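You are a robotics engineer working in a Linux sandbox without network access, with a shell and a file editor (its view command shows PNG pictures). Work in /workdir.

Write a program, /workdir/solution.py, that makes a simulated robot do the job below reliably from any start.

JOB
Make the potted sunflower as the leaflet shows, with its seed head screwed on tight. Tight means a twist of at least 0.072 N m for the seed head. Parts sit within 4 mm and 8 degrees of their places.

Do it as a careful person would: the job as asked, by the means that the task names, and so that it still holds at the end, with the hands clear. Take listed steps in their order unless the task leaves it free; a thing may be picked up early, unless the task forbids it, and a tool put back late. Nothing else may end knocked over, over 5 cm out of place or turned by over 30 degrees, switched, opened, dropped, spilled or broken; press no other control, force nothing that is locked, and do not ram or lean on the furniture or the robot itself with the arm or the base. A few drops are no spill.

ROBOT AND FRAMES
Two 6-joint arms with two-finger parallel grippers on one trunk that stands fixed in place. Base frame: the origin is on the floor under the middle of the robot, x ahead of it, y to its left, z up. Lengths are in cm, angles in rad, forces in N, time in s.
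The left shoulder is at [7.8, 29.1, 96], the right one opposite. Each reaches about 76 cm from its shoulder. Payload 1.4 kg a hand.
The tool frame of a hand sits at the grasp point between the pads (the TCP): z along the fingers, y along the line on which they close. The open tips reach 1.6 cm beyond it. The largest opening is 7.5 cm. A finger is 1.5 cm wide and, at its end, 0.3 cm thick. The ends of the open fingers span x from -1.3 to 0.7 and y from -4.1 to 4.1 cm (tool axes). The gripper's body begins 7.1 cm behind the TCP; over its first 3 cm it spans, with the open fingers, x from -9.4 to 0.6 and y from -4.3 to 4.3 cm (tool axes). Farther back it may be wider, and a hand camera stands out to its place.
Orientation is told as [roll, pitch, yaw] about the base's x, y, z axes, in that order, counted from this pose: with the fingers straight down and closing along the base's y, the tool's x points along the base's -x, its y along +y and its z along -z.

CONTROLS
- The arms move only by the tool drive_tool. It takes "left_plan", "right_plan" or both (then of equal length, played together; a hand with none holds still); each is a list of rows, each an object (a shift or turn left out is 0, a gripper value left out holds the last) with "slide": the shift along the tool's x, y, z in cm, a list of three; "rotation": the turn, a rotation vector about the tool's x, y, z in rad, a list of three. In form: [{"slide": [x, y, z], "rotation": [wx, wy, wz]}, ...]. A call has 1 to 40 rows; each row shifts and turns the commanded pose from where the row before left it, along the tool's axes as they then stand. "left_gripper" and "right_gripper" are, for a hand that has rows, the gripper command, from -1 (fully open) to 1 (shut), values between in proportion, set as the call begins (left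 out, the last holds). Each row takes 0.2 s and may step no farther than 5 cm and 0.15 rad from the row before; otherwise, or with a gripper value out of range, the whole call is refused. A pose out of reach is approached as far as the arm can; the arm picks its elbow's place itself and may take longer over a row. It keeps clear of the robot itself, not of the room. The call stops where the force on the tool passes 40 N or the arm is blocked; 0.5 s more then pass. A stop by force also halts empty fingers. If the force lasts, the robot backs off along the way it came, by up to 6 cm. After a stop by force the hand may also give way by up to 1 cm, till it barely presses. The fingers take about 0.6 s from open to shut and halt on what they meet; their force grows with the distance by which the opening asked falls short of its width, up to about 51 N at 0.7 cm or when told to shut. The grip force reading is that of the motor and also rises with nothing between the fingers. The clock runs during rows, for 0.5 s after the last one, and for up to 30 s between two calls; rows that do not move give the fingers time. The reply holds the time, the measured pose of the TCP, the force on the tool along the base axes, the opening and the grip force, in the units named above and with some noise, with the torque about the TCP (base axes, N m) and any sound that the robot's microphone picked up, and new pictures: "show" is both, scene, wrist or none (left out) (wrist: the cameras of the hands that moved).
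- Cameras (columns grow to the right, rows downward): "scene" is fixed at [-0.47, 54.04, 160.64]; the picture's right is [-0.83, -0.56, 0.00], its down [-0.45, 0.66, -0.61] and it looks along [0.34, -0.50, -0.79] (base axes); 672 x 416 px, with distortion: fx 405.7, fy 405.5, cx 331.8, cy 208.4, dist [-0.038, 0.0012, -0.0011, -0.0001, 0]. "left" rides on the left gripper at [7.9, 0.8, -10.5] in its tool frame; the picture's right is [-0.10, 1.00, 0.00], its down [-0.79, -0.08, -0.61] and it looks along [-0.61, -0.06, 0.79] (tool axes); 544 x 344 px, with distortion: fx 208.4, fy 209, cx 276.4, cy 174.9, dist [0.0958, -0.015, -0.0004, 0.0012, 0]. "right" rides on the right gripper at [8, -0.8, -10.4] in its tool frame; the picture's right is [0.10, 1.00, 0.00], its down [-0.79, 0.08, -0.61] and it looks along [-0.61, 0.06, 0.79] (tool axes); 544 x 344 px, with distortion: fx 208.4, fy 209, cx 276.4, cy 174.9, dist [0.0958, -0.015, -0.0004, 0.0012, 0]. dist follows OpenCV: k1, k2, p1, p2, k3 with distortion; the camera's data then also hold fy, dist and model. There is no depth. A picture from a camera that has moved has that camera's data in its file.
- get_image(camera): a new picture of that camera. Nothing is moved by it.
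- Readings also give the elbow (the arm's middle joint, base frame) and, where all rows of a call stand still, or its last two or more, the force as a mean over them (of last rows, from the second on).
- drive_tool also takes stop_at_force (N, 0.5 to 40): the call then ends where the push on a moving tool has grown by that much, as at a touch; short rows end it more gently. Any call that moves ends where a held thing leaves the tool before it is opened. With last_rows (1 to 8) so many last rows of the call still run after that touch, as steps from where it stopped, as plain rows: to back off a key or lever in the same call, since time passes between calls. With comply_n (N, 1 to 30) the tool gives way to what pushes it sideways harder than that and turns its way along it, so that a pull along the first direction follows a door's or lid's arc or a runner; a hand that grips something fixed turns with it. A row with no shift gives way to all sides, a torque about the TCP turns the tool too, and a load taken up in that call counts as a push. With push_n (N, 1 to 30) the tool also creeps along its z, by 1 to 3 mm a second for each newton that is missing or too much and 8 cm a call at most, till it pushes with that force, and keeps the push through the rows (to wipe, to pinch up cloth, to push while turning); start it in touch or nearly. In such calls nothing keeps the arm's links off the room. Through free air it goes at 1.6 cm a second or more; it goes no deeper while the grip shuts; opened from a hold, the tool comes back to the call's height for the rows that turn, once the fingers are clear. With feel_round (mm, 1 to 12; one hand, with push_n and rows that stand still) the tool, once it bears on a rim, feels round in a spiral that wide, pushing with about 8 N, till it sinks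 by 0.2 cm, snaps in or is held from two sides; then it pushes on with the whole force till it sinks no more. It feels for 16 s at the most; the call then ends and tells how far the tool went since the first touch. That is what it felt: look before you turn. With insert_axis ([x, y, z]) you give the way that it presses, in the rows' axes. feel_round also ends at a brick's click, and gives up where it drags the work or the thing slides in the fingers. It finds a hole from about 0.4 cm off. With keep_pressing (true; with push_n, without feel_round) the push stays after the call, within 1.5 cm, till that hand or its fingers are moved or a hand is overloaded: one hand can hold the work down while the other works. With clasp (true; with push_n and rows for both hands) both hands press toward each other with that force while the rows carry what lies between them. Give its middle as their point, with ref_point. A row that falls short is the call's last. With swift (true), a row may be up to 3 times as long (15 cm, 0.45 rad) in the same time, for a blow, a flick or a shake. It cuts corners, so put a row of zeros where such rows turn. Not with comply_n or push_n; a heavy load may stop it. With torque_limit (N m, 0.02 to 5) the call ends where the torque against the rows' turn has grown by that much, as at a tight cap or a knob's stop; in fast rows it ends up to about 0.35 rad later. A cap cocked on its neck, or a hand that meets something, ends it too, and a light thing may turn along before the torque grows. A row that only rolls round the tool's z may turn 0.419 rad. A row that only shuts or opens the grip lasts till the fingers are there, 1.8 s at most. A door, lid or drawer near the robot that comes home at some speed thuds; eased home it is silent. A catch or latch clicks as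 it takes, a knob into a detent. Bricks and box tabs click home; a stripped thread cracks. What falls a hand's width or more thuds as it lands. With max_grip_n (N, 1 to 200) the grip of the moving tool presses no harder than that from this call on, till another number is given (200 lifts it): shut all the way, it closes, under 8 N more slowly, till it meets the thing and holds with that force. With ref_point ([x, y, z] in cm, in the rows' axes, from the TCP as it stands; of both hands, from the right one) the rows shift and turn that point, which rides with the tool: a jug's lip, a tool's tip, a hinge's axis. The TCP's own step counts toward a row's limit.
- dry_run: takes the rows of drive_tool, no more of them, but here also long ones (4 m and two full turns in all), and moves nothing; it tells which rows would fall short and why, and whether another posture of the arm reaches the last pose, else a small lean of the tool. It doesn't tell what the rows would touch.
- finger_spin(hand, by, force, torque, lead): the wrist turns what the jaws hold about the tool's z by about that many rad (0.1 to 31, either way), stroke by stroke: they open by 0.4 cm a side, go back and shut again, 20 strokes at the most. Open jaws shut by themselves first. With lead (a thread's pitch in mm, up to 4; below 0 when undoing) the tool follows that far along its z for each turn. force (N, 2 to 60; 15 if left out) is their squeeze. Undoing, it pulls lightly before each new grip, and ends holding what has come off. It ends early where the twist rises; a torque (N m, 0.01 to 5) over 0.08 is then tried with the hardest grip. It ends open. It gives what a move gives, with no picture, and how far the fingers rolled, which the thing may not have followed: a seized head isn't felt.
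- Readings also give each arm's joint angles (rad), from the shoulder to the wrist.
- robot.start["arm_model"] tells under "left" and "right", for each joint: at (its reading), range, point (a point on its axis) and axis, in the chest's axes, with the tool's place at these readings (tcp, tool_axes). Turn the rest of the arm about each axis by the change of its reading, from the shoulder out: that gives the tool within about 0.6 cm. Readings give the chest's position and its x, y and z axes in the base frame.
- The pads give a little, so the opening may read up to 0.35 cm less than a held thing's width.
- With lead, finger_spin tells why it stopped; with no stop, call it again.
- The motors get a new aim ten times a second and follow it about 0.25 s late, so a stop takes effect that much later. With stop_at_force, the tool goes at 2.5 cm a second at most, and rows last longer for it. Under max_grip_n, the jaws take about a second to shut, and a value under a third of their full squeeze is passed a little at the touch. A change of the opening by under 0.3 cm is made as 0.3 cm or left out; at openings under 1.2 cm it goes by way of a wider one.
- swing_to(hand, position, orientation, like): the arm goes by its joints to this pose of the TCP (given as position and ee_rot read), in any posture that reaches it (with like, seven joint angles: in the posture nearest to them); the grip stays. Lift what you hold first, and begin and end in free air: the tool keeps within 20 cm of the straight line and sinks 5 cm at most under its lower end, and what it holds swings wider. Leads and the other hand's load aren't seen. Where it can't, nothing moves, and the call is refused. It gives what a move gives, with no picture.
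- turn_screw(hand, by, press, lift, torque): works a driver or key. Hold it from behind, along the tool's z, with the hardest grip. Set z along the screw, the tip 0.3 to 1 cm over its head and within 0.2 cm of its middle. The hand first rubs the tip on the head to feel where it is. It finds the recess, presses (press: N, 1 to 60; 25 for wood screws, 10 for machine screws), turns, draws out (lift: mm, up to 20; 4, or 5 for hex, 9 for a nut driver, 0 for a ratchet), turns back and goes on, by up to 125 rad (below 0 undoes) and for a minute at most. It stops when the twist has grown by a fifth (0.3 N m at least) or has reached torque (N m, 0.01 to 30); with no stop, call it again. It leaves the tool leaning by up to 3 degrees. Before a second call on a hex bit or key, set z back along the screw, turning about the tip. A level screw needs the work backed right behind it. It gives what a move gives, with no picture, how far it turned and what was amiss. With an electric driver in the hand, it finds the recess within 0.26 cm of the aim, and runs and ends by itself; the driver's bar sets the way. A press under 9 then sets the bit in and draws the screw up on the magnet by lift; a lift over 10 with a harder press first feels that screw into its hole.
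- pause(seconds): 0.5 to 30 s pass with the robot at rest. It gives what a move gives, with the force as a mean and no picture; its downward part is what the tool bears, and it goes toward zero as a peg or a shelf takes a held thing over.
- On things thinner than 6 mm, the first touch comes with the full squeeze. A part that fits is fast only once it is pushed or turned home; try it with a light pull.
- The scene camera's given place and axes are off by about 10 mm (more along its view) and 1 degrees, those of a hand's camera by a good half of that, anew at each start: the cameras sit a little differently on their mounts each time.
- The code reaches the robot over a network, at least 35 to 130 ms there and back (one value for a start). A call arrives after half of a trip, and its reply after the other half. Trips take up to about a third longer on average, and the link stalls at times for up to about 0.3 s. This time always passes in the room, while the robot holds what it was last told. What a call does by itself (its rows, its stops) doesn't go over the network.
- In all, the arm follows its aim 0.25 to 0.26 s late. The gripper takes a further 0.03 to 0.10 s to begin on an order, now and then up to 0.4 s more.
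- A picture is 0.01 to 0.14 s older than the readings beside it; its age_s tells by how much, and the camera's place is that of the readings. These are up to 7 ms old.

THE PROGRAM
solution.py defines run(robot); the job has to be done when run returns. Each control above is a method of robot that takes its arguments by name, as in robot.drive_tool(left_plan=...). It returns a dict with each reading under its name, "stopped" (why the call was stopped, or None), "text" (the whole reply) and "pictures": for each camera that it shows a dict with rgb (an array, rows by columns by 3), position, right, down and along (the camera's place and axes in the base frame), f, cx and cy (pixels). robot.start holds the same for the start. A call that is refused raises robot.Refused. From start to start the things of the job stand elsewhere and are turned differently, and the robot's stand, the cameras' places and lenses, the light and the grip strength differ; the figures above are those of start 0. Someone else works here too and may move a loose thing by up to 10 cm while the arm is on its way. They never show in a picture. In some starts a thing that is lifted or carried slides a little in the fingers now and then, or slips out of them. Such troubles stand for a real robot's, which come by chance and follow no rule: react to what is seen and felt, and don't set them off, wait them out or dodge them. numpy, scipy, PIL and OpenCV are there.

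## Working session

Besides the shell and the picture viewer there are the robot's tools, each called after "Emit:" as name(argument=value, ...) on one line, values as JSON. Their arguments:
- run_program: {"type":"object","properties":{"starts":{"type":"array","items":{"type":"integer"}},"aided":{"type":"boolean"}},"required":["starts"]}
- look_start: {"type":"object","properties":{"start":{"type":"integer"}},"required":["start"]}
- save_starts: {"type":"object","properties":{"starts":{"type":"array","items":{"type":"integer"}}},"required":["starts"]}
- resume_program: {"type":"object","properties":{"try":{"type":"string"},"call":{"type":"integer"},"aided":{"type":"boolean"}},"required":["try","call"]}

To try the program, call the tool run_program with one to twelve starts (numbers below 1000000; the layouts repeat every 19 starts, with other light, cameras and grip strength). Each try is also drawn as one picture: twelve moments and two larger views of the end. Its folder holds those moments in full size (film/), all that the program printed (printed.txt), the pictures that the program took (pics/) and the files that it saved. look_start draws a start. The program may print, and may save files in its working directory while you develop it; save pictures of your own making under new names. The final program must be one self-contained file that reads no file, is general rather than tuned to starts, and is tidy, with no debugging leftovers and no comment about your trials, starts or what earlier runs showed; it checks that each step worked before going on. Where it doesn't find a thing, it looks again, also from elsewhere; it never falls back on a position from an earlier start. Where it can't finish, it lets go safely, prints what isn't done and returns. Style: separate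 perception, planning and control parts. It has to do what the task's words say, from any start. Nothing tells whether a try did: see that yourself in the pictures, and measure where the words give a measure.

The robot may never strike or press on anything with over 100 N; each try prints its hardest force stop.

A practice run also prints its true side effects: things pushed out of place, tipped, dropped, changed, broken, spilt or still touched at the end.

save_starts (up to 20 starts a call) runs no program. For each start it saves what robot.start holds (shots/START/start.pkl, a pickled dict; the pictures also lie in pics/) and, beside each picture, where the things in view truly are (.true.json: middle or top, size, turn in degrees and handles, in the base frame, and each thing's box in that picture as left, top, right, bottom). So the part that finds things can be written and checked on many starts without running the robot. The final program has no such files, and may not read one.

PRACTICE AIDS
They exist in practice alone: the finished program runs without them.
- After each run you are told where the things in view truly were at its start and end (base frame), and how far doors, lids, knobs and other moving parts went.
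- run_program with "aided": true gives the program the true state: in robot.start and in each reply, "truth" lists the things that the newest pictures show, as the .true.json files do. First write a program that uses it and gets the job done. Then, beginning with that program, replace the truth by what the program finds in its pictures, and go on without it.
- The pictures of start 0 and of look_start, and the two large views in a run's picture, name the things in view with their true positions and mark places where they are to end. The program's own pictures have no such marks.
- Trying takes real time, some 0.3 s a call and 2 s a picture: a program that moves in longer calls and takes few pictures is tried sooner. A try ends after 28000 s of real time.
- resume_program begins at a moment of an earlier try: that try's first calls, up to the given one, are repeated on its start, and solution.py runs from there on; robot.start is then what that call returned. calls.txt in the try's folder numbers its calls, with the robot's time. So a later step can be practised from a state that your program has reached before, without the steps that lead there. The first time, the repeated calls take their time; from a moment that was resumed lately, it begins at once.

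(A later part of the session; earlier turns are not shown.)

```bash
cd /workdir/dev; cat p8_job.py
```

```text
# ==================================================================================== job

# places to look from: reach, azimuth, height, pitch, swivel
AT_WALL = ((32, 0.0, 104, 0.95, 0.45), (32, 0.0, 104, 0.95, -0.2))
SURVEY = ((24, 0.0, 100, 0.0, 0.0), (27, 0.65, 100, 0.15, 0.0), (34, 0.55, 100, 0.55, -0.55),
          (28, -0.25, 99, 0.4, 0.65))
ELSEWHERE = ((32, -0.5, 100, 0.35, 0.0), (42, 0.0, 100, 0.6, 0.0), (46, 0.3, 102, 0.8, 0.5),
             (22, 0.9, 98, -0.1, 0.3), (40, 1.0, 98, 0.3, 0.0))
PINCH_DEPTH = 2.8       # how far each fingertip is sent into the pot's side; the arms' give turns it into force
HANDY = 3.3             # the merit under which a part may better be moved aside first
TURNING_SQUEEZE = 7.0   # N
SCREWED_DOWN = 0.27     # how far over its seat the seed head may seem to be when it comes tight
TIGHT = 0.12            # N m; the twist to be felt, with a margin over the 0.072 asked for


class Job(Hands):
    """The steps of the leaflet, each with its checks."""

    def tour(self, places, opening):
        """Takes a picture with both hands from each of these places."""
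        views = []
        if any(abs(arm.opening - opening) > 0.2 for arm in self.body.arms):
            self.body.set_opening({arm: opening for arm in self.body.arms})
        for place in places:
            self.body.travel({arm: [arm.joints_for(station(arm, *place))] for arm in self.body.arms})
            views += self.look_both().values()
        return views

    def calibrate(self, places):
        """Calibrates both arms by their fingers, the boards and the pot.

        Gives the pictures from these places, or None if those things were not clearly seen.
        """
        arms, scene = self.body.arms, self.scene
        close_views = self.tour(AT_WALL, FULL_OPENING) + self.tour(AT_WALL[-1:], 0.0)
        views = self.tour(places, 0.0)
        if not all([calibrate_fingers(arm, [view for view in close_views + views if view.arm is arm]) for arm in arms]):
            return None
        calibrate_arms(arms, views)
        boards, pot = calibrate_arms(arms, views), search(POT, views, scene.may_hold)
        if boards is None or pot is None:
            return None
        scene.boards, scene.seen[POT] = list(boards), pot
        return views

    def survey(self):
        """Looks over the bench and finds all things."""
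        body, scene = self.body, self.scene
        for arm in body.arms:
            if arm.pose[2, 3] < 98:
                body.slide(arm, hand_frame([*arm.pose[:2, 3], 100], 0.0, 0.35), 2.0)
        views = self.calibrate(SURVEY) or self.calibrate(ELSEWHERE[:2] + SURVEY) or self.calibrate(SURVEY[::-1])
        if not views:
            raise Trouble("the fingers, the boards and the pot were not all clearly seen")
        scene.keep_off_leaflet()
        for kind in SEATS:
            self.seek(kind, views)
        if STEM in scene.seen and stands(STEM, scene.seen[STEM].pose):
            scene.fixtures.append((scene.seen[STEM].pose, (1.1, 1.1), 0.0, 2.7))

    def seek(self, kind, views):
        """Searches the pictures for a loose thing and notes where it is; tells whether it was found."""
        scene = self.scene
        if kind is not POT:
            for view in views:
                view.hide(inverse(view.camera) @ scene.seen[POT].pose, POT.pieces)
        sighting = search(kind, views, scene.may_hold)
        if sighting and kind is POT:
            scene.move_plant(sighting.point - scene.seen[POT].point)
        elif sighting:
            scene.seen[kind] = sighting
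            scene.settle(kind)
        return sighting is not None

    def find(self, kind, views, places):
        """Looks for a loose thing over the whole bench, from more and more places; tells whether it was found."""
        while len(views) < 3 or not self.seek(kind, views):
            if not places:
                return False
            place = places.pop(0)
            for arm in self.body.arms:
                q, room, _ = self.planner.rate(arm, station(arm, *place)[None])
                if room[0] > 2 and arm not in self.scene.held:
                    self.go(arm, q[0])
                    views.append(self.body.look(arm))
        return True

    def clear_hands(self):
        """Takes both hands home.  A part that is on the plant is left there; any other stays in the hand."""
        scene = self.scene
        for arm in sorted(self.body.arms, key=lambda arm: self.planner.clearance(arm, arm.q[None])[0]):
            if arm.held_width is None:
                scene.held.pop(arm, None)
            cramped = self.planner.clearance(arm, arm.q[None])[0] < 1.5
            if arm in scene.held and not scene.on_plant(scene.held[arm][0], scene.carried(arm)):
                self.shift(arm, 2.0 * cramped * UP)
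            elif arm in scene.held or cramped:
                self.let_go(arm)
            self.rest(arm)

    def face_plant(self, kind):
        """Brings both cameras to see the plant where this part belongs."""
        point = self.scene.seen[POT].point + (STEM_SEAT + (8 if kind is STEM else (SEATS[kind] + STEM_LENGTH) / 2)) * UP
        for arm in self.body.arms:
            self.watch(self.body.other(arm), point, 0.25)

    def take_stock(self, kind):
        """After a mishap: finds the pot, the plant and this part anew."""
        scene, arms = self.scene, self.body.arms
        self.clear_hands()
        views, places = [], list(SURVEY + ELSEWHERE)
        if not self.find(POT, views, places):
            raise Trouble("the pot is nowhere to be seen")
        before = None if kind in scene.built else scene.seen.pop(kind, None)
        known = kind in scene.built or scene.held or self.find(kind, views, [])
        self.rest(*arms)
        if scene.built or not known:
            self.face_plant(kind)
            close_views = self.sight()
            known = known or self.see_on_plant(kind, close_views)
            self.rest(*arms)
        if not (known or self.find(kind, views, places)):
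            raise Trouble(f"the {kind.name} is nowhere to be seen")
        now = scene.seen.get(kind)
        if before and now and length(now.point - before.point) < 1 and angle_between(now.axis, before.axis) < 0.2:
            now.pose = frame(turn_onto(now.axis, before.axis) @ now.pose[:3, :3], now.point)
        self.rest(*arms)

    def measure_pot(self):
        """Measures the pot and the yaw of its square hole from close by."""
        views = []
        for arm in self.body.arms:
            if arm not in self.scene.held:
                self.go(arm, self.planner.overlook(arm, self.scene.seen[POT].point + SOIL_HEIGHT * UP, 19))
                views.append(self.body.look(arm))
                self.rest(arm)
        pot = measure(POT, views, self.scene.seen[POT].pose, doubt(2, 0.3, 0.005, 0.005), (30, 20, 12, 8, 5, 3))
        if pot.support < SURE:
            raise Trouble("the pot is not where it should be")
        tries = [measure(POT_HOLE, views, upright(pot.point, yaw), doubt(0.3, 0.3, 0.005, 0.2), (4, 3, 2, 2))
                 for yaw in np.arange(4) * np.pi / 8]
        best = max(tries, key=lambda sighting: sighting.support)
        self.scene.seen[POT] = Sighting(upright([*best.point[:2], TABLE], yaw_of(best.pose)), best.covariance)

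    def pull_pot(self, pull, pinches):
        """Draws the pot along between the fingertips of both hands."""
        body, scene = self.body, self.scene

        def poses(shift, out):
            return {arm: shifted(pinch, scene.seen[POT].point + shift + [0, arm.side * out, 0])
                    for arm, pinch in pinches.items()}

        def slide(starts, goals, free):
            body.drive({arm: arm.joints_for(between(starts[arm], goals[arm], 0.6)) for arm in goals}, free)

        for arm, ready in poses(0, 2.2).items():
            self.go_to(arm, ready)
        self.sight()
        drawn = pull + 0.6 * unit(pull)
        slide({arm: arm.pose for arm in pinches}, poses(0, -PINCH_DEPTH), False)
        slide(poses(0, -PINCH_DEPTH), poses(drawn, -PINCH_DEPTH), False)
        print("pinch", [(arm.force, arm.pose[:3, 3]) for arm in pinches])  # dbg
        slide({arm: arm.pose for arm in pinches}, poses(drawn + UP, 3.0), True)
        scene.move_plant(pull)
        print("pull to", scene.seen[POT].point)  # dbg
        self.rest(*body.arms)

    def fetch_pot(self, kind):
        """Brings the pot, if need be, to where both arms reach over the top of the stem."""
        scene, planner = self.scene, self.planner
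        if not (scene.held or scene.built and planner.reach_to(scene.seen[POT].point) < 51):
            pull, pinches = planner.pull()
            if length(pull) > 1.5:
                self.pull_pot(pull, pinches)
                if scene.built:
                    self.take_stock(kind)
        if not scene.built:
            self.measure_pot()

    def take(self, kind):
        """Picks up a part so that it can be carried to its seat, after laying it elsewhere if that takes it."""
        planner, scene = self.planner, self.scene
        merit, arm, grip = planner.way_to_seat(kind, scene.seen[kind].pose)
        if merit < HANDY and not scene.on_plant(kind, scene.seen[kind].pose):
            other_merit, mover, first_grip, pose = planner.way_aside(kind)
            if other_merit + 1.5 > merit:
                print("aside", kind.name, mover.name, merit, other_merit, pose[:3, 3], pose[:3, 2])  # dbg
                self.grasp(mover, kind, first_grip)
                self.lift_off(mover)
                self.set_down(mover, pose @ inverse(scene.held[mover][1]))
                scene.settle(kind)
                merit, arm, grip = planner.way_to_seat(kind, scene.seen[kind].pose)
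        if arm is None:
            raise Trouble(f"neither hand can take the {kind.name} to its seat")
        print("take", kind.name, arm.name, round(merit, 1), round(np.arccos(-grip[2, 2]), 2))  # dbg
        self.grasp(arm, kind, grip)
        if not scene.on_plant(kind, scene.carried(arm)):
            self.lift_off(arm)
        return arm

    def present(self, arm, kind):
        """Holds a part over the plant, and brings the other hand's camera to watch."""
        planner, scene = self.planner, self.scene
        grip, yaw, points = inverse(scene.held[arm][1]), yaw_of(scene.carried(arm)), planner.seat_track(kind)
        if not scene.on_plant(kind, scene.carried(arm)):
            yaw, merit = planner.carrying(arm, kind, grip)
            if not np.isfinite(merit):
                self.put_away(arm)
                raise Trouble(f"the {kind.name} could not be carried to its seat as it was held")
            self.go_to(arm, upright(points[0], yaw) @ grip)
        track = [upright(point, yaw) @ grip for point in points]
        if kind is SEED_HEAD:
            track += [upright(points[1], yaw) @ grip for yaw in planner.sweep(arm, grip, points[1])[::3]]
        self.watch(arm, points[0] - (1 if kind is STEM else 2) * UP, 0.5 if kind is STEM else 0.1, track)

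    def read_foot(self, arm):
        """Sees how the held stem's square foot is turned; tells whether that is other than was thought."""
        views, stem = list(self.sight(pot=POT_HOLE).values()), self.scene.carried(arm)
        tries = [measure(STEM_FOOT, views, stem @ upright(0.0, yaw), doubt(0.1, 0.15, 0.003, 0.1), (3, 2, 2))
                 for yaw in np.arange(6) * np.pi / 12]
        best = max(tries, key=lambda sighting: sighting.support)
        print("foot", [round(t.support, 2) for t in tries], [round(yaw_of(inverse(stem) @ t.pose), 2) for t in tries])  # dbg
        if best.support < tries[0].support + 0.12:
            return False
        self.scene.held[arm] = STEM, inverse(arm.pose) @ stem @ upright(0.0, yaw_of(inverse(stem) @ best.pose))
        return True

    def plant_stem(self, arm):
        """Sets the stem's square foot into the pot's hole, and works it down to the bottom."""
        lead_in = entry_height(STEM) - 0.3
        if self.height_of(arm, STEM) > lead_in - 0.4:
            if self.read_foot(arm):
                self.rest(self.body.other(arm))
                self.present(arm, STEM)
            self.enter(arm, STEM, lead_in, 0.09)
        twists, before = [0.0, 0.09, -0.18, 0.27, -0.36, 0.47, -0.58, 0.29], np.inf
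        while twists:
            height = self.height_of(arm, STEM)
            if height < 0.45:
                return
            twist = twists.pop(0) if height > before - 0.3 else 0.0
            self.place(arm, STEM, max(height - 1.3, -0.3), twist)
            self.sight()
            before = height
            print("stem", twist, apply(inverse(self.scene.mate(STEM)), self.scene.carried(arm)[:3, 3]), self.scene.carried(arm)[:2, 2], arm.force)  # dbg

    def thread_on(self, arm, kind):
        """Passes a part's bore over the stem's tip, and for the leaves over its shoulder, down toward the seat."""
        steps = {STEM_LENGTH: 0.15, STEM_SHOULDER: 0.055} if kind is LEAVES else {STEM_LENGTH: 0.05}
        for step, within in steps.items():
            if step < STEM_LENGTH and self.height_of(arm, kind) > step + 1:
                self.place(arm, kind, step + 0.7)
            if self.height_of(arm, kind) > step - 0.25:
                self.enter(arm, kind, step, within)
        if kind is SEED_HEAD:
            self.start_thread(arm)
        else:
            self.place(arm, kind, SEATS[kind] + (1.6 if kind is LEAVES else 0.2))

    def start_thread(self, arm):
        """Turns the seed head onto its thread as far as the hand goes."""
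        head, stem = self.scene.carried(arm), self.scene.seen[STEM]
        centre = np.r_[(stem.point + head[:3, 3])[:2] / 2, head[2, 3] - 0.1]
        grip = inverse(upright(head[:3, 3], yaw_of(head))) @ arm.pose
        yaws = self.planner.sweep(arm, grip, centre)
        if len(yaws):
            start = yaws.mean() + wrap(yaw_of(head) - yaws.mean())
            self.swing(arm, grip, centre, start, min(yaws[-1], start))

    def seated(self, kind):
        """Whether a part was last seen down on its seat; for the seed head, on its thread."""
        room = {SEED_HEAD: THREAD_START - SEATS[SEED_HEAD] + 0.25, LEAVES: 0.7}.get(kind, 0.35)
        seen = self.scene.seen[kind]
        if np.isfinite(self.scene.over_seat(kind, seen.pose)): print("check", kind.name, round(self.scene.over_seat(kind, seen.pose), 2), round(seen.tilt, 3))  # dbg
        return self.scene.over_seat(kind, seen.pose) < room and seen.tilt < 0.14

    def add(self, kind):
        """Puts one part in its place."""
        scene = self.scene
        if not (kind in scene.seen or scene.held):
            raise Trouble(f"the {kind.name} was not seen")
        if scene.held or not self.seated(kind):
            if scene.held or not scene.on_plant(kind, scene.seen[kind].pose):
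                self.fetch_pot(kind)
            arm = next(iter(scene.held)) if scene.held else self.take(kind)
            self.present(arm, kind)
            self.plant_stem(arm) if kind is STEM else self.thread_on(arm, kind)
            yaw = yaw_of(inverse(scene.mate(kind)) @ scene.carried(arm))
            self.let_go(arm)
            if not (self.see_on_plant(kind, self.look_both(), yaw) and self.seated(kind)):
                raise Trouble(f"the {kind.name} is not seen on its seat")
            self.rest(arm, self.body.other(arm))
        scene.built.append(kind)

    def tighten(self, kind):
        """Screws the seed head down, stroke by stroke, till the twist is felt."""
        body, scene, planner = self.body, self.scene, self.planner
        self.fetch_pot(kind)
        centre = scene.seen[kind].point
        grips = [shifted(grip_frame(kind, 0.0, pitch), -0.3 * UP) for pitch in (0.5, 0.6)]
        yaws, arm, grip = max(((planner.sweep(arm, grip, centre), arm, grip) for grip in grips for arm in body.arms),
                              key=lambda way: len(way[0]) - 0.01 * length(way[1].base - centre))
        if len(yaws) < 5:
            raise Trouble("neither hand has room to turn the seed head")
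        body.set_opening({arm: 5.5})
        self.go_to(arm, upright(centre + 3 * UP, yaws.mean()) @ grip)
        self.watch(arm, centre, 0.1, [upright(centre, yaw) @ grip for yaw in yaws[::3]])
        self.sight()
        body.slide(arm, upright(scene.seen[kind].point + UP, yaws.mean()) @ grip, 0.5)
        self.swing(arm, grip, scene.seen[kind].point + 0.6 * UP, yaws.mean(), yaws[0], free=True)
        marks, free_twists = np.linspace(yaws[0], yaws[-1], 5), []
        for stroke in range(int(40 / (yaws[0] - yaws[-1]))):
            for attempt in range(4):
                self.sight()
                centre = scene.seen[kind].point
                goal = upright(centre, yaws[0]) @ grip
                miss = goal[:3, 3] - arm.pose[:3, 3]
                if length(miss[:2]) < 0.4 and abs(miss[2]) < 0.25:
                    break
                body.slide(arm, goal, 0.5)
            body.set_opening({arm: 0.0}, TURNING_SQUEEZE)
            down = scene.over_seat(kind, scene.seen[kind].pose) < SCREWED_DOWN
            row = []  # dbg
            for start, end in zip(marks, marks[1:]):
                self.swing(arm, grip, centre - 0.15 * UP, start, end)
                friction = np.clip(np.median(free_twists), 0, 0.2) if len(free_twists) > 3 else 0.05
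                row.append(arm.moment[2])  # dbg
                if down and arm.moment[2] - friction > 0.75 * TIGHT and body.feel_twist(arm, 5) - friction > TIGHT:
                    print("tight", stroke, np.array(row), friction, scene.over_seat(kind, scene.seen[kind].pose))  # dbg
                    self.let_go(arm)
                    self.sight()
                    self.rest(arm, body.other(arm))
                    return
                free_twists.append(arm.moment[2])
            print("stroke", stroke, attempt, miss, np.array(row), arm.opening, round(scene.over_seat(kind, scene.seen[kind].pose), 2))  # dbg
            body.ease(arm)
            body.set_opening({arm: 5.5})
            self.swing(arm, grip, centre, yaws[-1], yaws[0], free=True)
        raise Trouble("the seed head did not come tight")

    def inspect(self):
        """Checks, by the last look at the finished plant, that every part sits in its place."""
        for kind in SEATS:
            if not self.seated(kind):
                raise Trouble(f"the {kind.name} does not seem to sit in its place")

    def persist(self, step, kind):
        """Does a step with a part; after a mishap it takes stock and tries again, at times with a new grip."""
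        for attempt in range(8):
            try:
                if attempt:
                    self.take_stock(kind)
                if attempt in (3, 6) and self.scene.held:
                    self.put_away(*self.scene.held)
                return step(kind)
            except MISHAPS as trouble:
                print(f"Mishap: {trouble}.")
        raise Trouble(f"it kept going wrong with the {kind.name}")

    def stand_down(self):
        """Lays down what is held and takes the hands clear."""
        for attempt in range(3):
            try:
                self.clear_hands()
                for arm in list(self.scene.held):
                    self.put_away(arm)
                return
            except MISHAPS as trouble:
                print(f"The hands are not clear yet: {trouble}.")

    def steps(self):
        steps = {"finding the things": self.survey}
        steps.update({f"fitting the {kind.name}": partial(self.persist, self.add, kind) for kind in SEATS})
        steps["screwing the seed head tight"] = partial(self.persist, self.tighten, SEED_HEAD)
        steps["the last check"] = self.inspect
        return steps


def run(robot):
    job = Job(robot)
    steps = job.steps()
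    for count, step in enumerate(steps.values()):
        try:
            step()
        except MISHAPS as trouble:
            job.stand_down()
            print(f"Stopped: {trouble}. Not done: {', '.join(list(steps)[count:])}.")
            return
    print("The sunflower is built and its seed head is tight.")
```

```bash
cd /workdir/dev; cat p0_head.py p2_shapes.py p5_control.py
```

```text
"""Builds the potted sunflower: stem, leaf pair, calyx, large ring, small ring, seed head.

Lengths are in cm and angles in rad, in the robot's base frame.  The file's parts are geometry,
shapes, perception (pictures to poses), control (moving the arms), planning (poses that are in
reach and clear of things) and the job itself.
"""
from dataclasses import dataclass
from functools import partial
from itertools import product

import cv2
import numpy as np
from scipy.linalg import block_diag
from scipy.spatial.distance import cdist
from scipy.spatial.transform import Rotation


class Trouble(Exception):
    """A step of the job went wrong."""


MISHAPS = (Trouble, ValueError, cv2.error)  # the last two come from fits and plans that have nothing to go on


# =============================================================================== geometry

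UP = np.array([0.0, 0.0, 1.0])
FINGERS_DOWN = np.diag([-1.0, 1.0, -1.0])


def length(v):
    return np.linalg.norm(v, axis=-1)


def unit(v):
    v = np.asarray(v, float)
    return v / np.maximum(length(v), 1e-12)[..., None]


def wrap(angle, period=2 * np.pi):
    return (angle + period / 2) % period - period / 2


def level(heading):
    """The horizontal unit vector(s) with this heading."""
    return np.stack([np.cos(heading), np.sin(heading), np.zeros_like(heading)], axis=-1)


def heading_of(v):
    return np.arctan2(v[..., 1], v[..., 0])


def yaw_of(pose):
    return heading_of(pose[..., :3, 0])


def angle_between(a, b):
    return np.arctan2(length(np.cross(a, b)), np.sum(np.multiply(a, b), axis=-1))


def turn(vector):
    return Rotation.from_rotvec(vector).as_matrix()


def turn_vector(matrix):
    return Rotation.from_matrix(matrix.reshape(-1, 3, 3)).as_rotvec().reshape(matrix.shape[:-1])


def turn_onto(a, b):
    """The smallest rotation that takes direction a to direction b."""
    return turn(unit(np.cross(a, b)) * angle_between(a, b))


def frame(rotation=np.eye(3), origin=(0.0, 0.0, 0.0)):
    """A 4 x 4 pose from its axes and origin."""
    pose = np.eye(4)
    pose[:3, :3], pose[:3, 3] = rotation, origin
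    return pose


def inverse(pose):
    return np.linalg.inv(pose)


def apply(pose, points):
    return np.asarray(points) @ np.swapaxes(pose[..., :3, :3], -1, -2) + (
        pose[..., None, :3, 3] if pose.ndim > 2 else pose[:3, 3])


def shifted(pose, shift):
    return frame(origin=shift) @ pose


def turned_about(pose, point, rotation):
    return frame(rotation, point - rotation @ point) @ pose


def upright(point, yaw=0.0):
    return frame(turn(UP * yaw), point)


def hand_frame(point, heading, pitch, roll=0.0):
    """A tool pose whose fingers are lifted from straight down by pitch, toward heading."""
    return frame(turn(UP * heading) @ turn([0, -pitch, 0]) @ FINGERS_DOWN @ turn(UP * roll), point)


def between(a, b, step=1.0, angle_step=0.06):
    """Poses along the straight way from a to b, without a and with b."""
    swing = turn_vector(b[:3, :3] @ a[:3, :3].T)
    shift = b[:3, 3] - a[:3, 3]
    count = max(1, int(np.ceil(max(length(shift) / step, length(swing) / angle_step))))
    return np.array([frame(turn(swing * s) @ a[:3, :3], a[:3, 3] + shift * s)
                     for s in np.arange(1, count + 1) / count])


class Chain:
    """The six turning joints of one arm, as the robot's arm model gives them."""

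    JOINTS = [0, 1, 3, 4, 5, 6]

    def __init__(self, start, name):
        model = start["arm_model"][name]
        chest = frame(np.transpose(start["chest axes"]), start["chest position"])
        self.rest = np.array(model["at"])[self.JOINTS]
        self.low, self.high = np.array(model["range"])[self.JOINTS].T
        self.points = apply(chest, np.array(model["point"])[self.JOINTS])
        self.axes = unit(np.array(model["axis"])[self.JOINTS] @ chest[:3, :3].T)
        self.cross = np.cross(np.eye(3), self.axes[:, None, :])
        tool = chest @ frame(np.transpose(model["tool_axes"]), model["tcp"])
        self.tool = frame(turn(turn_vector(tool[:3, :3])), tool[:3, 3])

    def links(self, q):
        """Tool poses and the joints' points and axes for joint angles of shape (..., 6)."""
        q = np.asarray(q, float)
        pose = np.broadcast_to(np.eye(4), q.shape[:-1] + (4, 4))
        points, axes = [], []
        for j, (point, axis, cross) in enumerate(zip(self.points, self.axes, self.cross)):
            points.append(pose[..., :3, :3] @ point + pose[..., :3, 3])
            axes.append(pose[..., :3, :3] @ axis)
            angle = (q[..., j] - self.rest[j])[..., None, None]
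            rotation = np.eye(3) + np.sin(angle) * cross + (1 - np.cos(angle)) * (cross @ cross)
            joint = np.zeros(pose.shape)
            joint[..., :3, :3], joint[..., :3, 3], joint[..., 3, 3] = rotation, point - rotation @ point, 1
            pose = pose @ joint
        return pose @ self.tool, np.stack(points, -2), np.stack(axes, -2)

    def forward(self, q):
        return self.links(q)[0]

    def linearised(self, q, goal):
        """The tool's miss of goal (shift, turn) and its Jacobian."""
        pose, points, axes = self.links(q)
        tip = pose[..., :3, 3]
        swing = turn_vector(goal[..., :3, :3] @ np.swapaxes(pose[..., :3, :3], -1, -2))
        jacobian = np.concatenate([np.cross(axes, tip[..., None, :] - points), axes], -1)
        return np.concatenate([goal[..., :3, 3] - tip, swing], -1), np.swapaxes(jacobian, -1, -2)

    @staticmethod
    def upper_ends(q, high):
        """The wrist bends less far down when it is also bent well to a side."""
        return high - 0.9 * np.maximum(np.abs(q[..., 4:5] - np.pi / 2) - 0.4, 0) * np.eye(6)[3]

    def solve(self, goal, seed, low, high):
        """Joint angles within low and high for poses of shape (..., 4, 4), and which arrive."""
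        scale = np.array([1, 1, 1, 20, 20, 20.0])
        q = np.broadcast_to(seed, goal.shape[:-2] + (6,))
        for _ in range(40):
            miss, jacobian = self.linearised(q, goal)
            miss, jacobian = miss * scale, jacobian * scale[:, None]
            if np.all(length(miss) < 0.002):
                break
            pull = np.sum(jacobian * miss[..., None], -2)
            free = np.where(pull > 0, q < self.upper_ends(q, high), q > low)
            jacobian = jacobian * free[..., None, :]
            step = np.linalg.solve(np.swapaxes(jacobian, -1, -2) @ jacobian + 0.3 * np.eye(6),
                                   (pull * free)[..., None])[..., 0]
            q = q + step / np.maximum(1, np.abs(step).max(-1, keepdims=True) / 0.3)
            q = np.clip(q, low, self.upper_ends(q, high))
        return q, length(miss) < 0.05


# ================================================================================= shapes
# A shape is a list of convex pieces, each given by its corner points.


def box(xs, ys, zs):
    return np.array([[x, y, z] for x in xs for y in ys for z in zs], float)


def lathed(*profile, sides=36):
    """A round piece about z from (radius, height) pairs."""
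    circle = level(np.linspace(0, 2 * np.pi, sides, endpoint=False))
    return np.vstack([radius * circle + height * UP for radius, height in profile])


def petals(count, strand, *stations):
    """A ring of petals bent from a round strand; stations are (radius, half width, height)."""
    ball = strand * lathed((0.0, -1), (0.7, -0.7), (1, 0), (0.7, 0.7), (0.0, 1), sides=8)
    ribs = [np.vstack([ball + [radius, side * width, height] for side in (-1, 1)])
            for radius, width, height in stations]
    middle = len(ribs) // 2
    halves = [np.vstack(ribs[:middle + 1]), np.vstack(ribs[middle:])]
    return [half @ turn(UP * 2 * np.pi * k / count) for k in range(count) for half in halves]


def fingers(opening):
    """Both fingers in the tool frame, from cross-sections (z, back x, front x, inner y, outer y)."""
    sections = ((1.6, 0.6, -0.69, 0.0, 0.27), (-0.8, 0.7, -2.8, 0.07, 0.59),
                (-3.6, 0.7, -5.0, 0.17, 1.66), (-5.6, 0.7, -9.0, 0.23, 2.6))
    ribs = [np.array([[back, inner, z], [back, outer, z], [front, inner, z], [front, inner + 0.25, z]])
            for z, back, front, inner, outer in sections]
    return [(np.vstack(pair) + [0, opening / 2, 0]) * [1, side, 1]
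            for side in (1, -1) for pair in zip(ribs, ribs[1:])]


PALM = box((0.9, -9.4), (-7.0, 7.0), (-5.0, -7.0))
HAND_BODY = [box((0.6, -9.4), (-4.3, 4.3), (-6.0, -10.0)), box((-1.0, -8.0), (-3.5, 3.5), (-10.0, -25.0)),
             box((6.5, 9.5), (-2.0, 2.0), (-10.0, -13.0))]
# ================================================================================ control

FULL_OPENING = 7.5
DEAD_BAND = np.array([0.008, 0.018, 0.015, 0.012, 0.01, 0.01])    # friction lag of each joint
PLAY = np.array([0.0025, 0.0, 0.0, 0.0, 0.001, 0.001])             # half the slack of each gear
SAG = np.array([0.0, 0.005, 0.0, 0.018, 0.018, 0.0]) / 30          # bend for each cm of lever
JOINT_MARGIN = np.array([0.05, 0.05, 0.25, 0.045, 0.05, 0.05])
BASE, SHOULDER, ELBOW, WRIST = 0, 1, 2, [3, 4]


class Slipped(Trouble):
    """What a hand held has left its fingers."""


class Arm:
    """One arm: its readings, its calibration and the aim that its motors were last given."""

    def __init__(self, start, name):
        self.name = name
        self.side = 1 if name == "left" else -1
        self.chain = Chain(start, name)
        self.base = self.chain.points[0]
        self.way = np.zeros(6)           # the way each joint was last driven
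        self.read(start)
        self.aim = self.q.copy()
        self.bias = np.zeros(6)          # aim minus angle, friction aside
        self.stand = np.eye(4)           # where the arm truly stands, from where it should
        self.offsets = np.zeros(6)       # true joint angles minus their readings
        self.given_mount = inverse(self.chain.forward(self.q)) @ camera_frame(start["pictures"][name])
        self.mount = self.given_mount    # the camera, from the end of the chain
        self.grip = inverse(self.mount)  # the point between the pads, from the camera
        self.drift = np.eye(4)           # what the other arm's pictures add to this one's place
        self.errors = None               # the calibration that these stem from
        self.held_width = None

    def read(self, reply):
        """Takes in a reply; the finely read tool pose sharpens the rounded joint angles."""
        q = np.array(reply[self.name + "_joint angles"])[Chain.JOINTS]
        axes = Rotation.from_euler("xyz", reply[self.name + "_ee_rot"]).as_matrix() @ FINGERS_DOWN
        miss, jacobian = self.chain.linearised(q, frame(axes, reply[self.name + "_position"]))
        weight = np.array([100, 100, 100, 2000, 2000, 2000.0])
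        system = np.vstack([jacobian * weight[:, None], 1000 * np.eye(6)])
        self.q = q + np.linalg.lstsq(system, np.r_[miss * weight, np.zeros(6)], rcond=None)[0] - self.way * PLAY
        self.opening = reply[self.name + "_grip_width"]
        self.force = np.array(reply.get(self.name + "_mean force", reply[self.name + "_ft_force"]))
        self.moment = np.array(reply[self.name + "_moment"])

    def unread_turn(self, q):
        """How far the joints stand beyond their readings: offsets, and the bend under the hand's weight."""
        tool, points, axes = self.chain.links(q)
        levers = (tool @ [-4, 0, -9, 1])[..., None, :3] - points
        return self.offsets + SAG * np.sum(np.cross(UP, levers) * axes, -1)

    def camera_at(self, q):
        return self.drift @ self.stand @ self.chain.forward(q + self.unread_turn(q)) @ self.mount

    def pivots_at(self, q):
        return apply(self.stand, self.chain.links(q + self.offsets)[1])

    def levers(self, point):
        """How fast each joint moves a point that the hand carries."""
        return np.cross(self.chain.links(self.q + self.offsets)[2], point - self.pivots_at(self.q))

    def pose_at(self, q):
        return self.camera_at(q) @ self.grip

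    @property
    def pose(self):
        return self.pose_at(self.q)

    def heading_to(self, point):
        return heading_of(np.asarray(point) - self.base)

    def solve(self, poses, seed=None):
        """Joint readings that put the fingers at these poses, and which poses are in reach."""
        goal = inverse(self.drift @ self.stand) @ poses @ inverse(self.mount @ self.grip)
        seed = self.q if seed is None else seed
        shift = self.unread_turn(seed)
        q, arrived = self.chain.solve(goal, seed + shift, self.chain.low + JOINT_MARGIN + shift,
                                      self.chain.high - JOINT_MARGIN + shift)
        return q - self.unread_turn(q - shift), arrived

    def joints_for(self, poses):
        q, arrived = self.solve(poses)
        if not np.all(arrived):
            raise Trouble(f"a pose is out of the {self.name} arm's reach")
        return q

    def aims_for(self, path):
        """Motor aims that lead each joint by its friction lag along a path of joint angles."""
        aims, at, aim = [], self.q.copy(), self.aim.copy()
        for q in path:
            moves = np.abs(q - at) > np.where(np.sign(q - at) == self.way, 0.001, 0.003)
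            reverses = moves & (np.sign(q - at) != self.way)
            self.way = np.where(moves, np.sign(q - at), self.way)
            if not aims and reverses.any():
                aims.append(np.where(reverses, at + 0.7 * self.way * DEAD_BAND + self.bias, aim))
            aim = np.where(moves, q + self.way * DEAD_BAND + self.bias, aim)
            at = np.where(moves, q, at)
            aims.append(aim)
        return aims

    def rows_for(self, aims):
        """drive_tool rows that take the motors' aim through these joint angles."""
        poses = self.chain.forward(np.array([self.aim, *aims]))
        return [{"slide": step[:3, 3].tolist(), "rotation": turn_vector(step[:3, :3]).tolist()}
                for step in inverse(poses[:-1]) @ poses[1:]]

    def within_row_limits(self, aims):
        """The same aims, with more put between those that lie too far apart for one row."""
        corners = np.array([self.aim, *aims])
        poses = self.chain.forward(corners)
        steps = inverse(poses[:-1]) @ poses[1:]
        size = np.maximum(length(steps[:, :3, 3]) / 4.6, length(turn_vector(steps[:, :3, :3])) / 0.14)
        return [a + (b - a) * k / (count + 1) for a, b, count in zip(corners, corners[1:], size.astype(int))
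                for k in range(1, count + 2)]

    def learn_lag(self):
        """After a move through free air, what a joint falls short by is added to its next aim."""
        seen = self.aim - self.q - self.way * DEAD_BAND
        if np.abs(seen).max() > 0.055:
            self.aim = self.q + self.way * DEAD_BAND + self.bias
        else:
            gain = np.where(np.abs(seen - self.bias) > 0.012, 0.9, 0.4) * np.abs(self.way)
            self.bias = np.clip(self.bias + gain * (seen - self.bias), -0.03, 0.03)

    def learn_creep(self, joints):
        """Joints that were left at ease keep that aim even if they have crept, so that they creep no farther."""
        if not self.bears:
            self.bias[joints] = np.clip(self.aim - self.q, -0.03, 0.03)[joints]

    @property
    def bears(self):
        """Whether the hand presses down on something."""
        return self.force[2] > 5

    @property
    def at_ease(self):
        """The aim at which friction holds every joint where it is."""
        return self.q + self.bias


class Body:
    """Sends the calls to the robot and keeps both arms up to date."""

    def __init__(self, robot):
        self.robot = robot
        self.left, self.right = Arm(robot.start, "left"), Arm(robot.start, "right")
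        self.arms = (self.left, self.right)

    def other(self, arm):
        return self.right if arm is self.left else self.left

    def play(self, aims, rest=1, **options):
        """Plays lists of motor aims together, one row an aim; tells whether all rows were run."""
        aims = {arm: arm.within_row_limits(some) for arm, some in aims.items()}
        count = max(map(len, aims.values())) + rest
        aims = {arm: some + [some[-1]] * (count - len(some)) for arm, some in aims.items()}
        for first in range(0, count, 40):
            plans = {arm.name + "_plan": arm.rows_for(some[first:first + 40]) for arm, some in aims.items()}
            try:
                reply = self.robot.drive_tool(**plans, **options)
            except self.robot.Refused as refusal:
                raise Trouble(f"a move was refused ({refusal})") from refusal
            for arm in self.arms:
                arm.read(reply)
            cut_short = reply["stopped"] or "out of reach" in reply["text"]
            for arm, some in aims.items():
                arm.aim = np.array(arm.q if cut_short else some[first:first + 40][-1])
            for arm in self.arms:
                if arm.held_width is not None and (arm.opening < arm.held_width - 0.4
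                                                   or "left the tool" in reply["text"]):
                    arm.held_width = None
                    raise Slipped(f"a part slipped out of the {arm.name} hand")
            if cut_short:
                return False
        return True

    def drive(self, paths, free=True, **options):
        """Follows paths of joint angles; a move through free air also teaches the joints' lag."""
        done = self.play({arm: arm.aims_for(path) for arm, path in paths.items()}, **options)
        for arm in paths:
            if done and free and not arm.bears:
                arm.learn_lag()
        return done

    def travel(self, routes, speed=3.0):
        """Moves by the joints through waypoints of joint angles, easing in and out."""
        paths = {}
        for arm, route in routes.items():
            corners = np.array([arm.q, *route])
            dense = np.vstack([np.linspace(a, b, 20, endpoint=False) for a, b in zip(corners, corners[1:])]
                              + [corners[-1]])
            steps = inverse(arm.chain.forward(dense[:-1])) @ arm.chain.forward(dense[1:])
            cost = np.maximum(length(steps[:, :3, 3]), 30 * length(turn_vector(steps[:, :3, :3])))
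            along = np.r_[0, np.cumsum(cost + 1e-9)]
            count = int(np.ceil(1.5 * along[-1] / speed)) + 1
            share = np.arange(1, count + 1) / count
            share -= 0.6 * np.sin(2 * np.pi * share) / (2 * np.pi)
            paths[arm] = np.transpose([np.interp(share * along[-1], along, joint) for joint in dense.T])
        return self.drive(paths)

    def slide(self, arm, goal, speed=1.0, **options):
        """Moves the fingers in a straight line to goal."""
        return self.drive({arm: arm.joints_for(between(arm.pose, goal, speed))}, **options)

    def trim(self, arm, point, shift, within, tries=8):
        """Moves a point that the hand carries by a small level shift.

        Only the two wrist joints move.  They stick and slip, so each try backs them off, the way
        that lifts the point, and lets them run up to the mark again.
        """
        carried, goal = apply(inverse(arm.pose), point), point + shift
        lead, way, still = np.zeros(6), np.zeros(6), arm.at_ease
        way[WRIST] = -np.sign(arm.levers(point)[WRIST, 2] + 1e-9)
        for attempt in range(tries):
            point = apply(arm.pose, carried)
            if length((goal - point)[:2]) < within * (1 + 0.12 * attempt):
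                break
            levers, turns = arm.levers(point), np.zeros(6)
            turns[WRIST] = np.linalg.solve(levers[WRIST, :2].T, (goal - point)[:2])
            moves, mark = np.abs(turns) * length(levers) > 0.5 * within, arm.q + turns
            still[WRIST] = arm.at_ease[WRIST]
            self.play({arm: [np.where(moves, mark - way * (0.012 + DEAD_BAND) + arm.bias, still),
                             np.where(moves, mark + way * DEAD_BAND + arm.bias + lead, still)]})
            lead += 0.6 * moves * (mark - arm.q)
            arm.way = np.where(moves, way, arm.way)
            arm.learn_creep([BASE, SHOULDER, ELBOW])

    @staticmethod
    def dip_drift(arm, point):
        """How far a carried point drifts sideways for each cm that the shoulder lowers it."""
        lever = arm.levers(point)[SHOULDER]
        return -lever / lever[2] * [1, 1, 0]

    def dip(self, arm, point, depth):
        """Lowers a carried point by the shoulder alone, on an arc that the other joints' friction keeps exact."""
        shoulder = np.eye(6)[SHOULDER]
        turns = np.linspace(0, -depth / arm.levers(point)[SHOULDER, 2], int(abs(depth) / 0.35) + 2)
        way, mark = np.sign(turns[-1]), arm.q[SHOULDER] + turns[-1]
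        arm.way[SHOULDER] = way
        turns[1:] += way * DEAD_BAND[SHOULDER]
        self.play({arm: list(arm.at_ease + np.outer(turns, shoulder))})
        for _ in range(1 if depth > 0 else 3):
            short = way * (mark - arm.q[SHOULDER])
            if short > 0.004:
                self.play({arm: [arm.aim + way * min(short, 0.014) * shoulder]})
        if depth < 0:
            arm.learn_creep([ELBOW])

    def ease(self, arm):
        """Takes back whatever the arm presses with."""
        self.play({arm: [arm.at_ease]})

    def feel_twist(self, arm, readings):
        """The mean torque about the vertical with which the work pushes back, in N m."""
        twists = [arm.moment[2]]
        while len(twists) < readings:
            self.play({arm: [arm.aim]}, rest=0)
            twists.append(arm.moment[2])
        return np.mean(twists)

    def set_opening(self, openings, squeeze=200):
        commands = {arm.name + "_gripper": float(np.clip(1 - 2 * opening / FULL_OPENING, -1, 1))
                    for arm, opening in openings.items()}
        for arm in openings:
            arm.held_width = None
        self.play({arm: [arm.aim] for arm in openings}, rest=3, max_grip_n=squeeze, **commands)

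    def look(self, arm):
        """A new picture, in which both hands are marked as hiding what lies behind them."""
        view = View(self.robot.get_image(camera=arm.name)["pictures"][arm.name], arm)
        view.hide(arm.grip, fingers(arm.opening) + [PALM])
        other = self.other(arm)
        view.hide(inverse(view.camera) @ other.pose, fingers(other.opening) + HAND_BODY)
        return view
```

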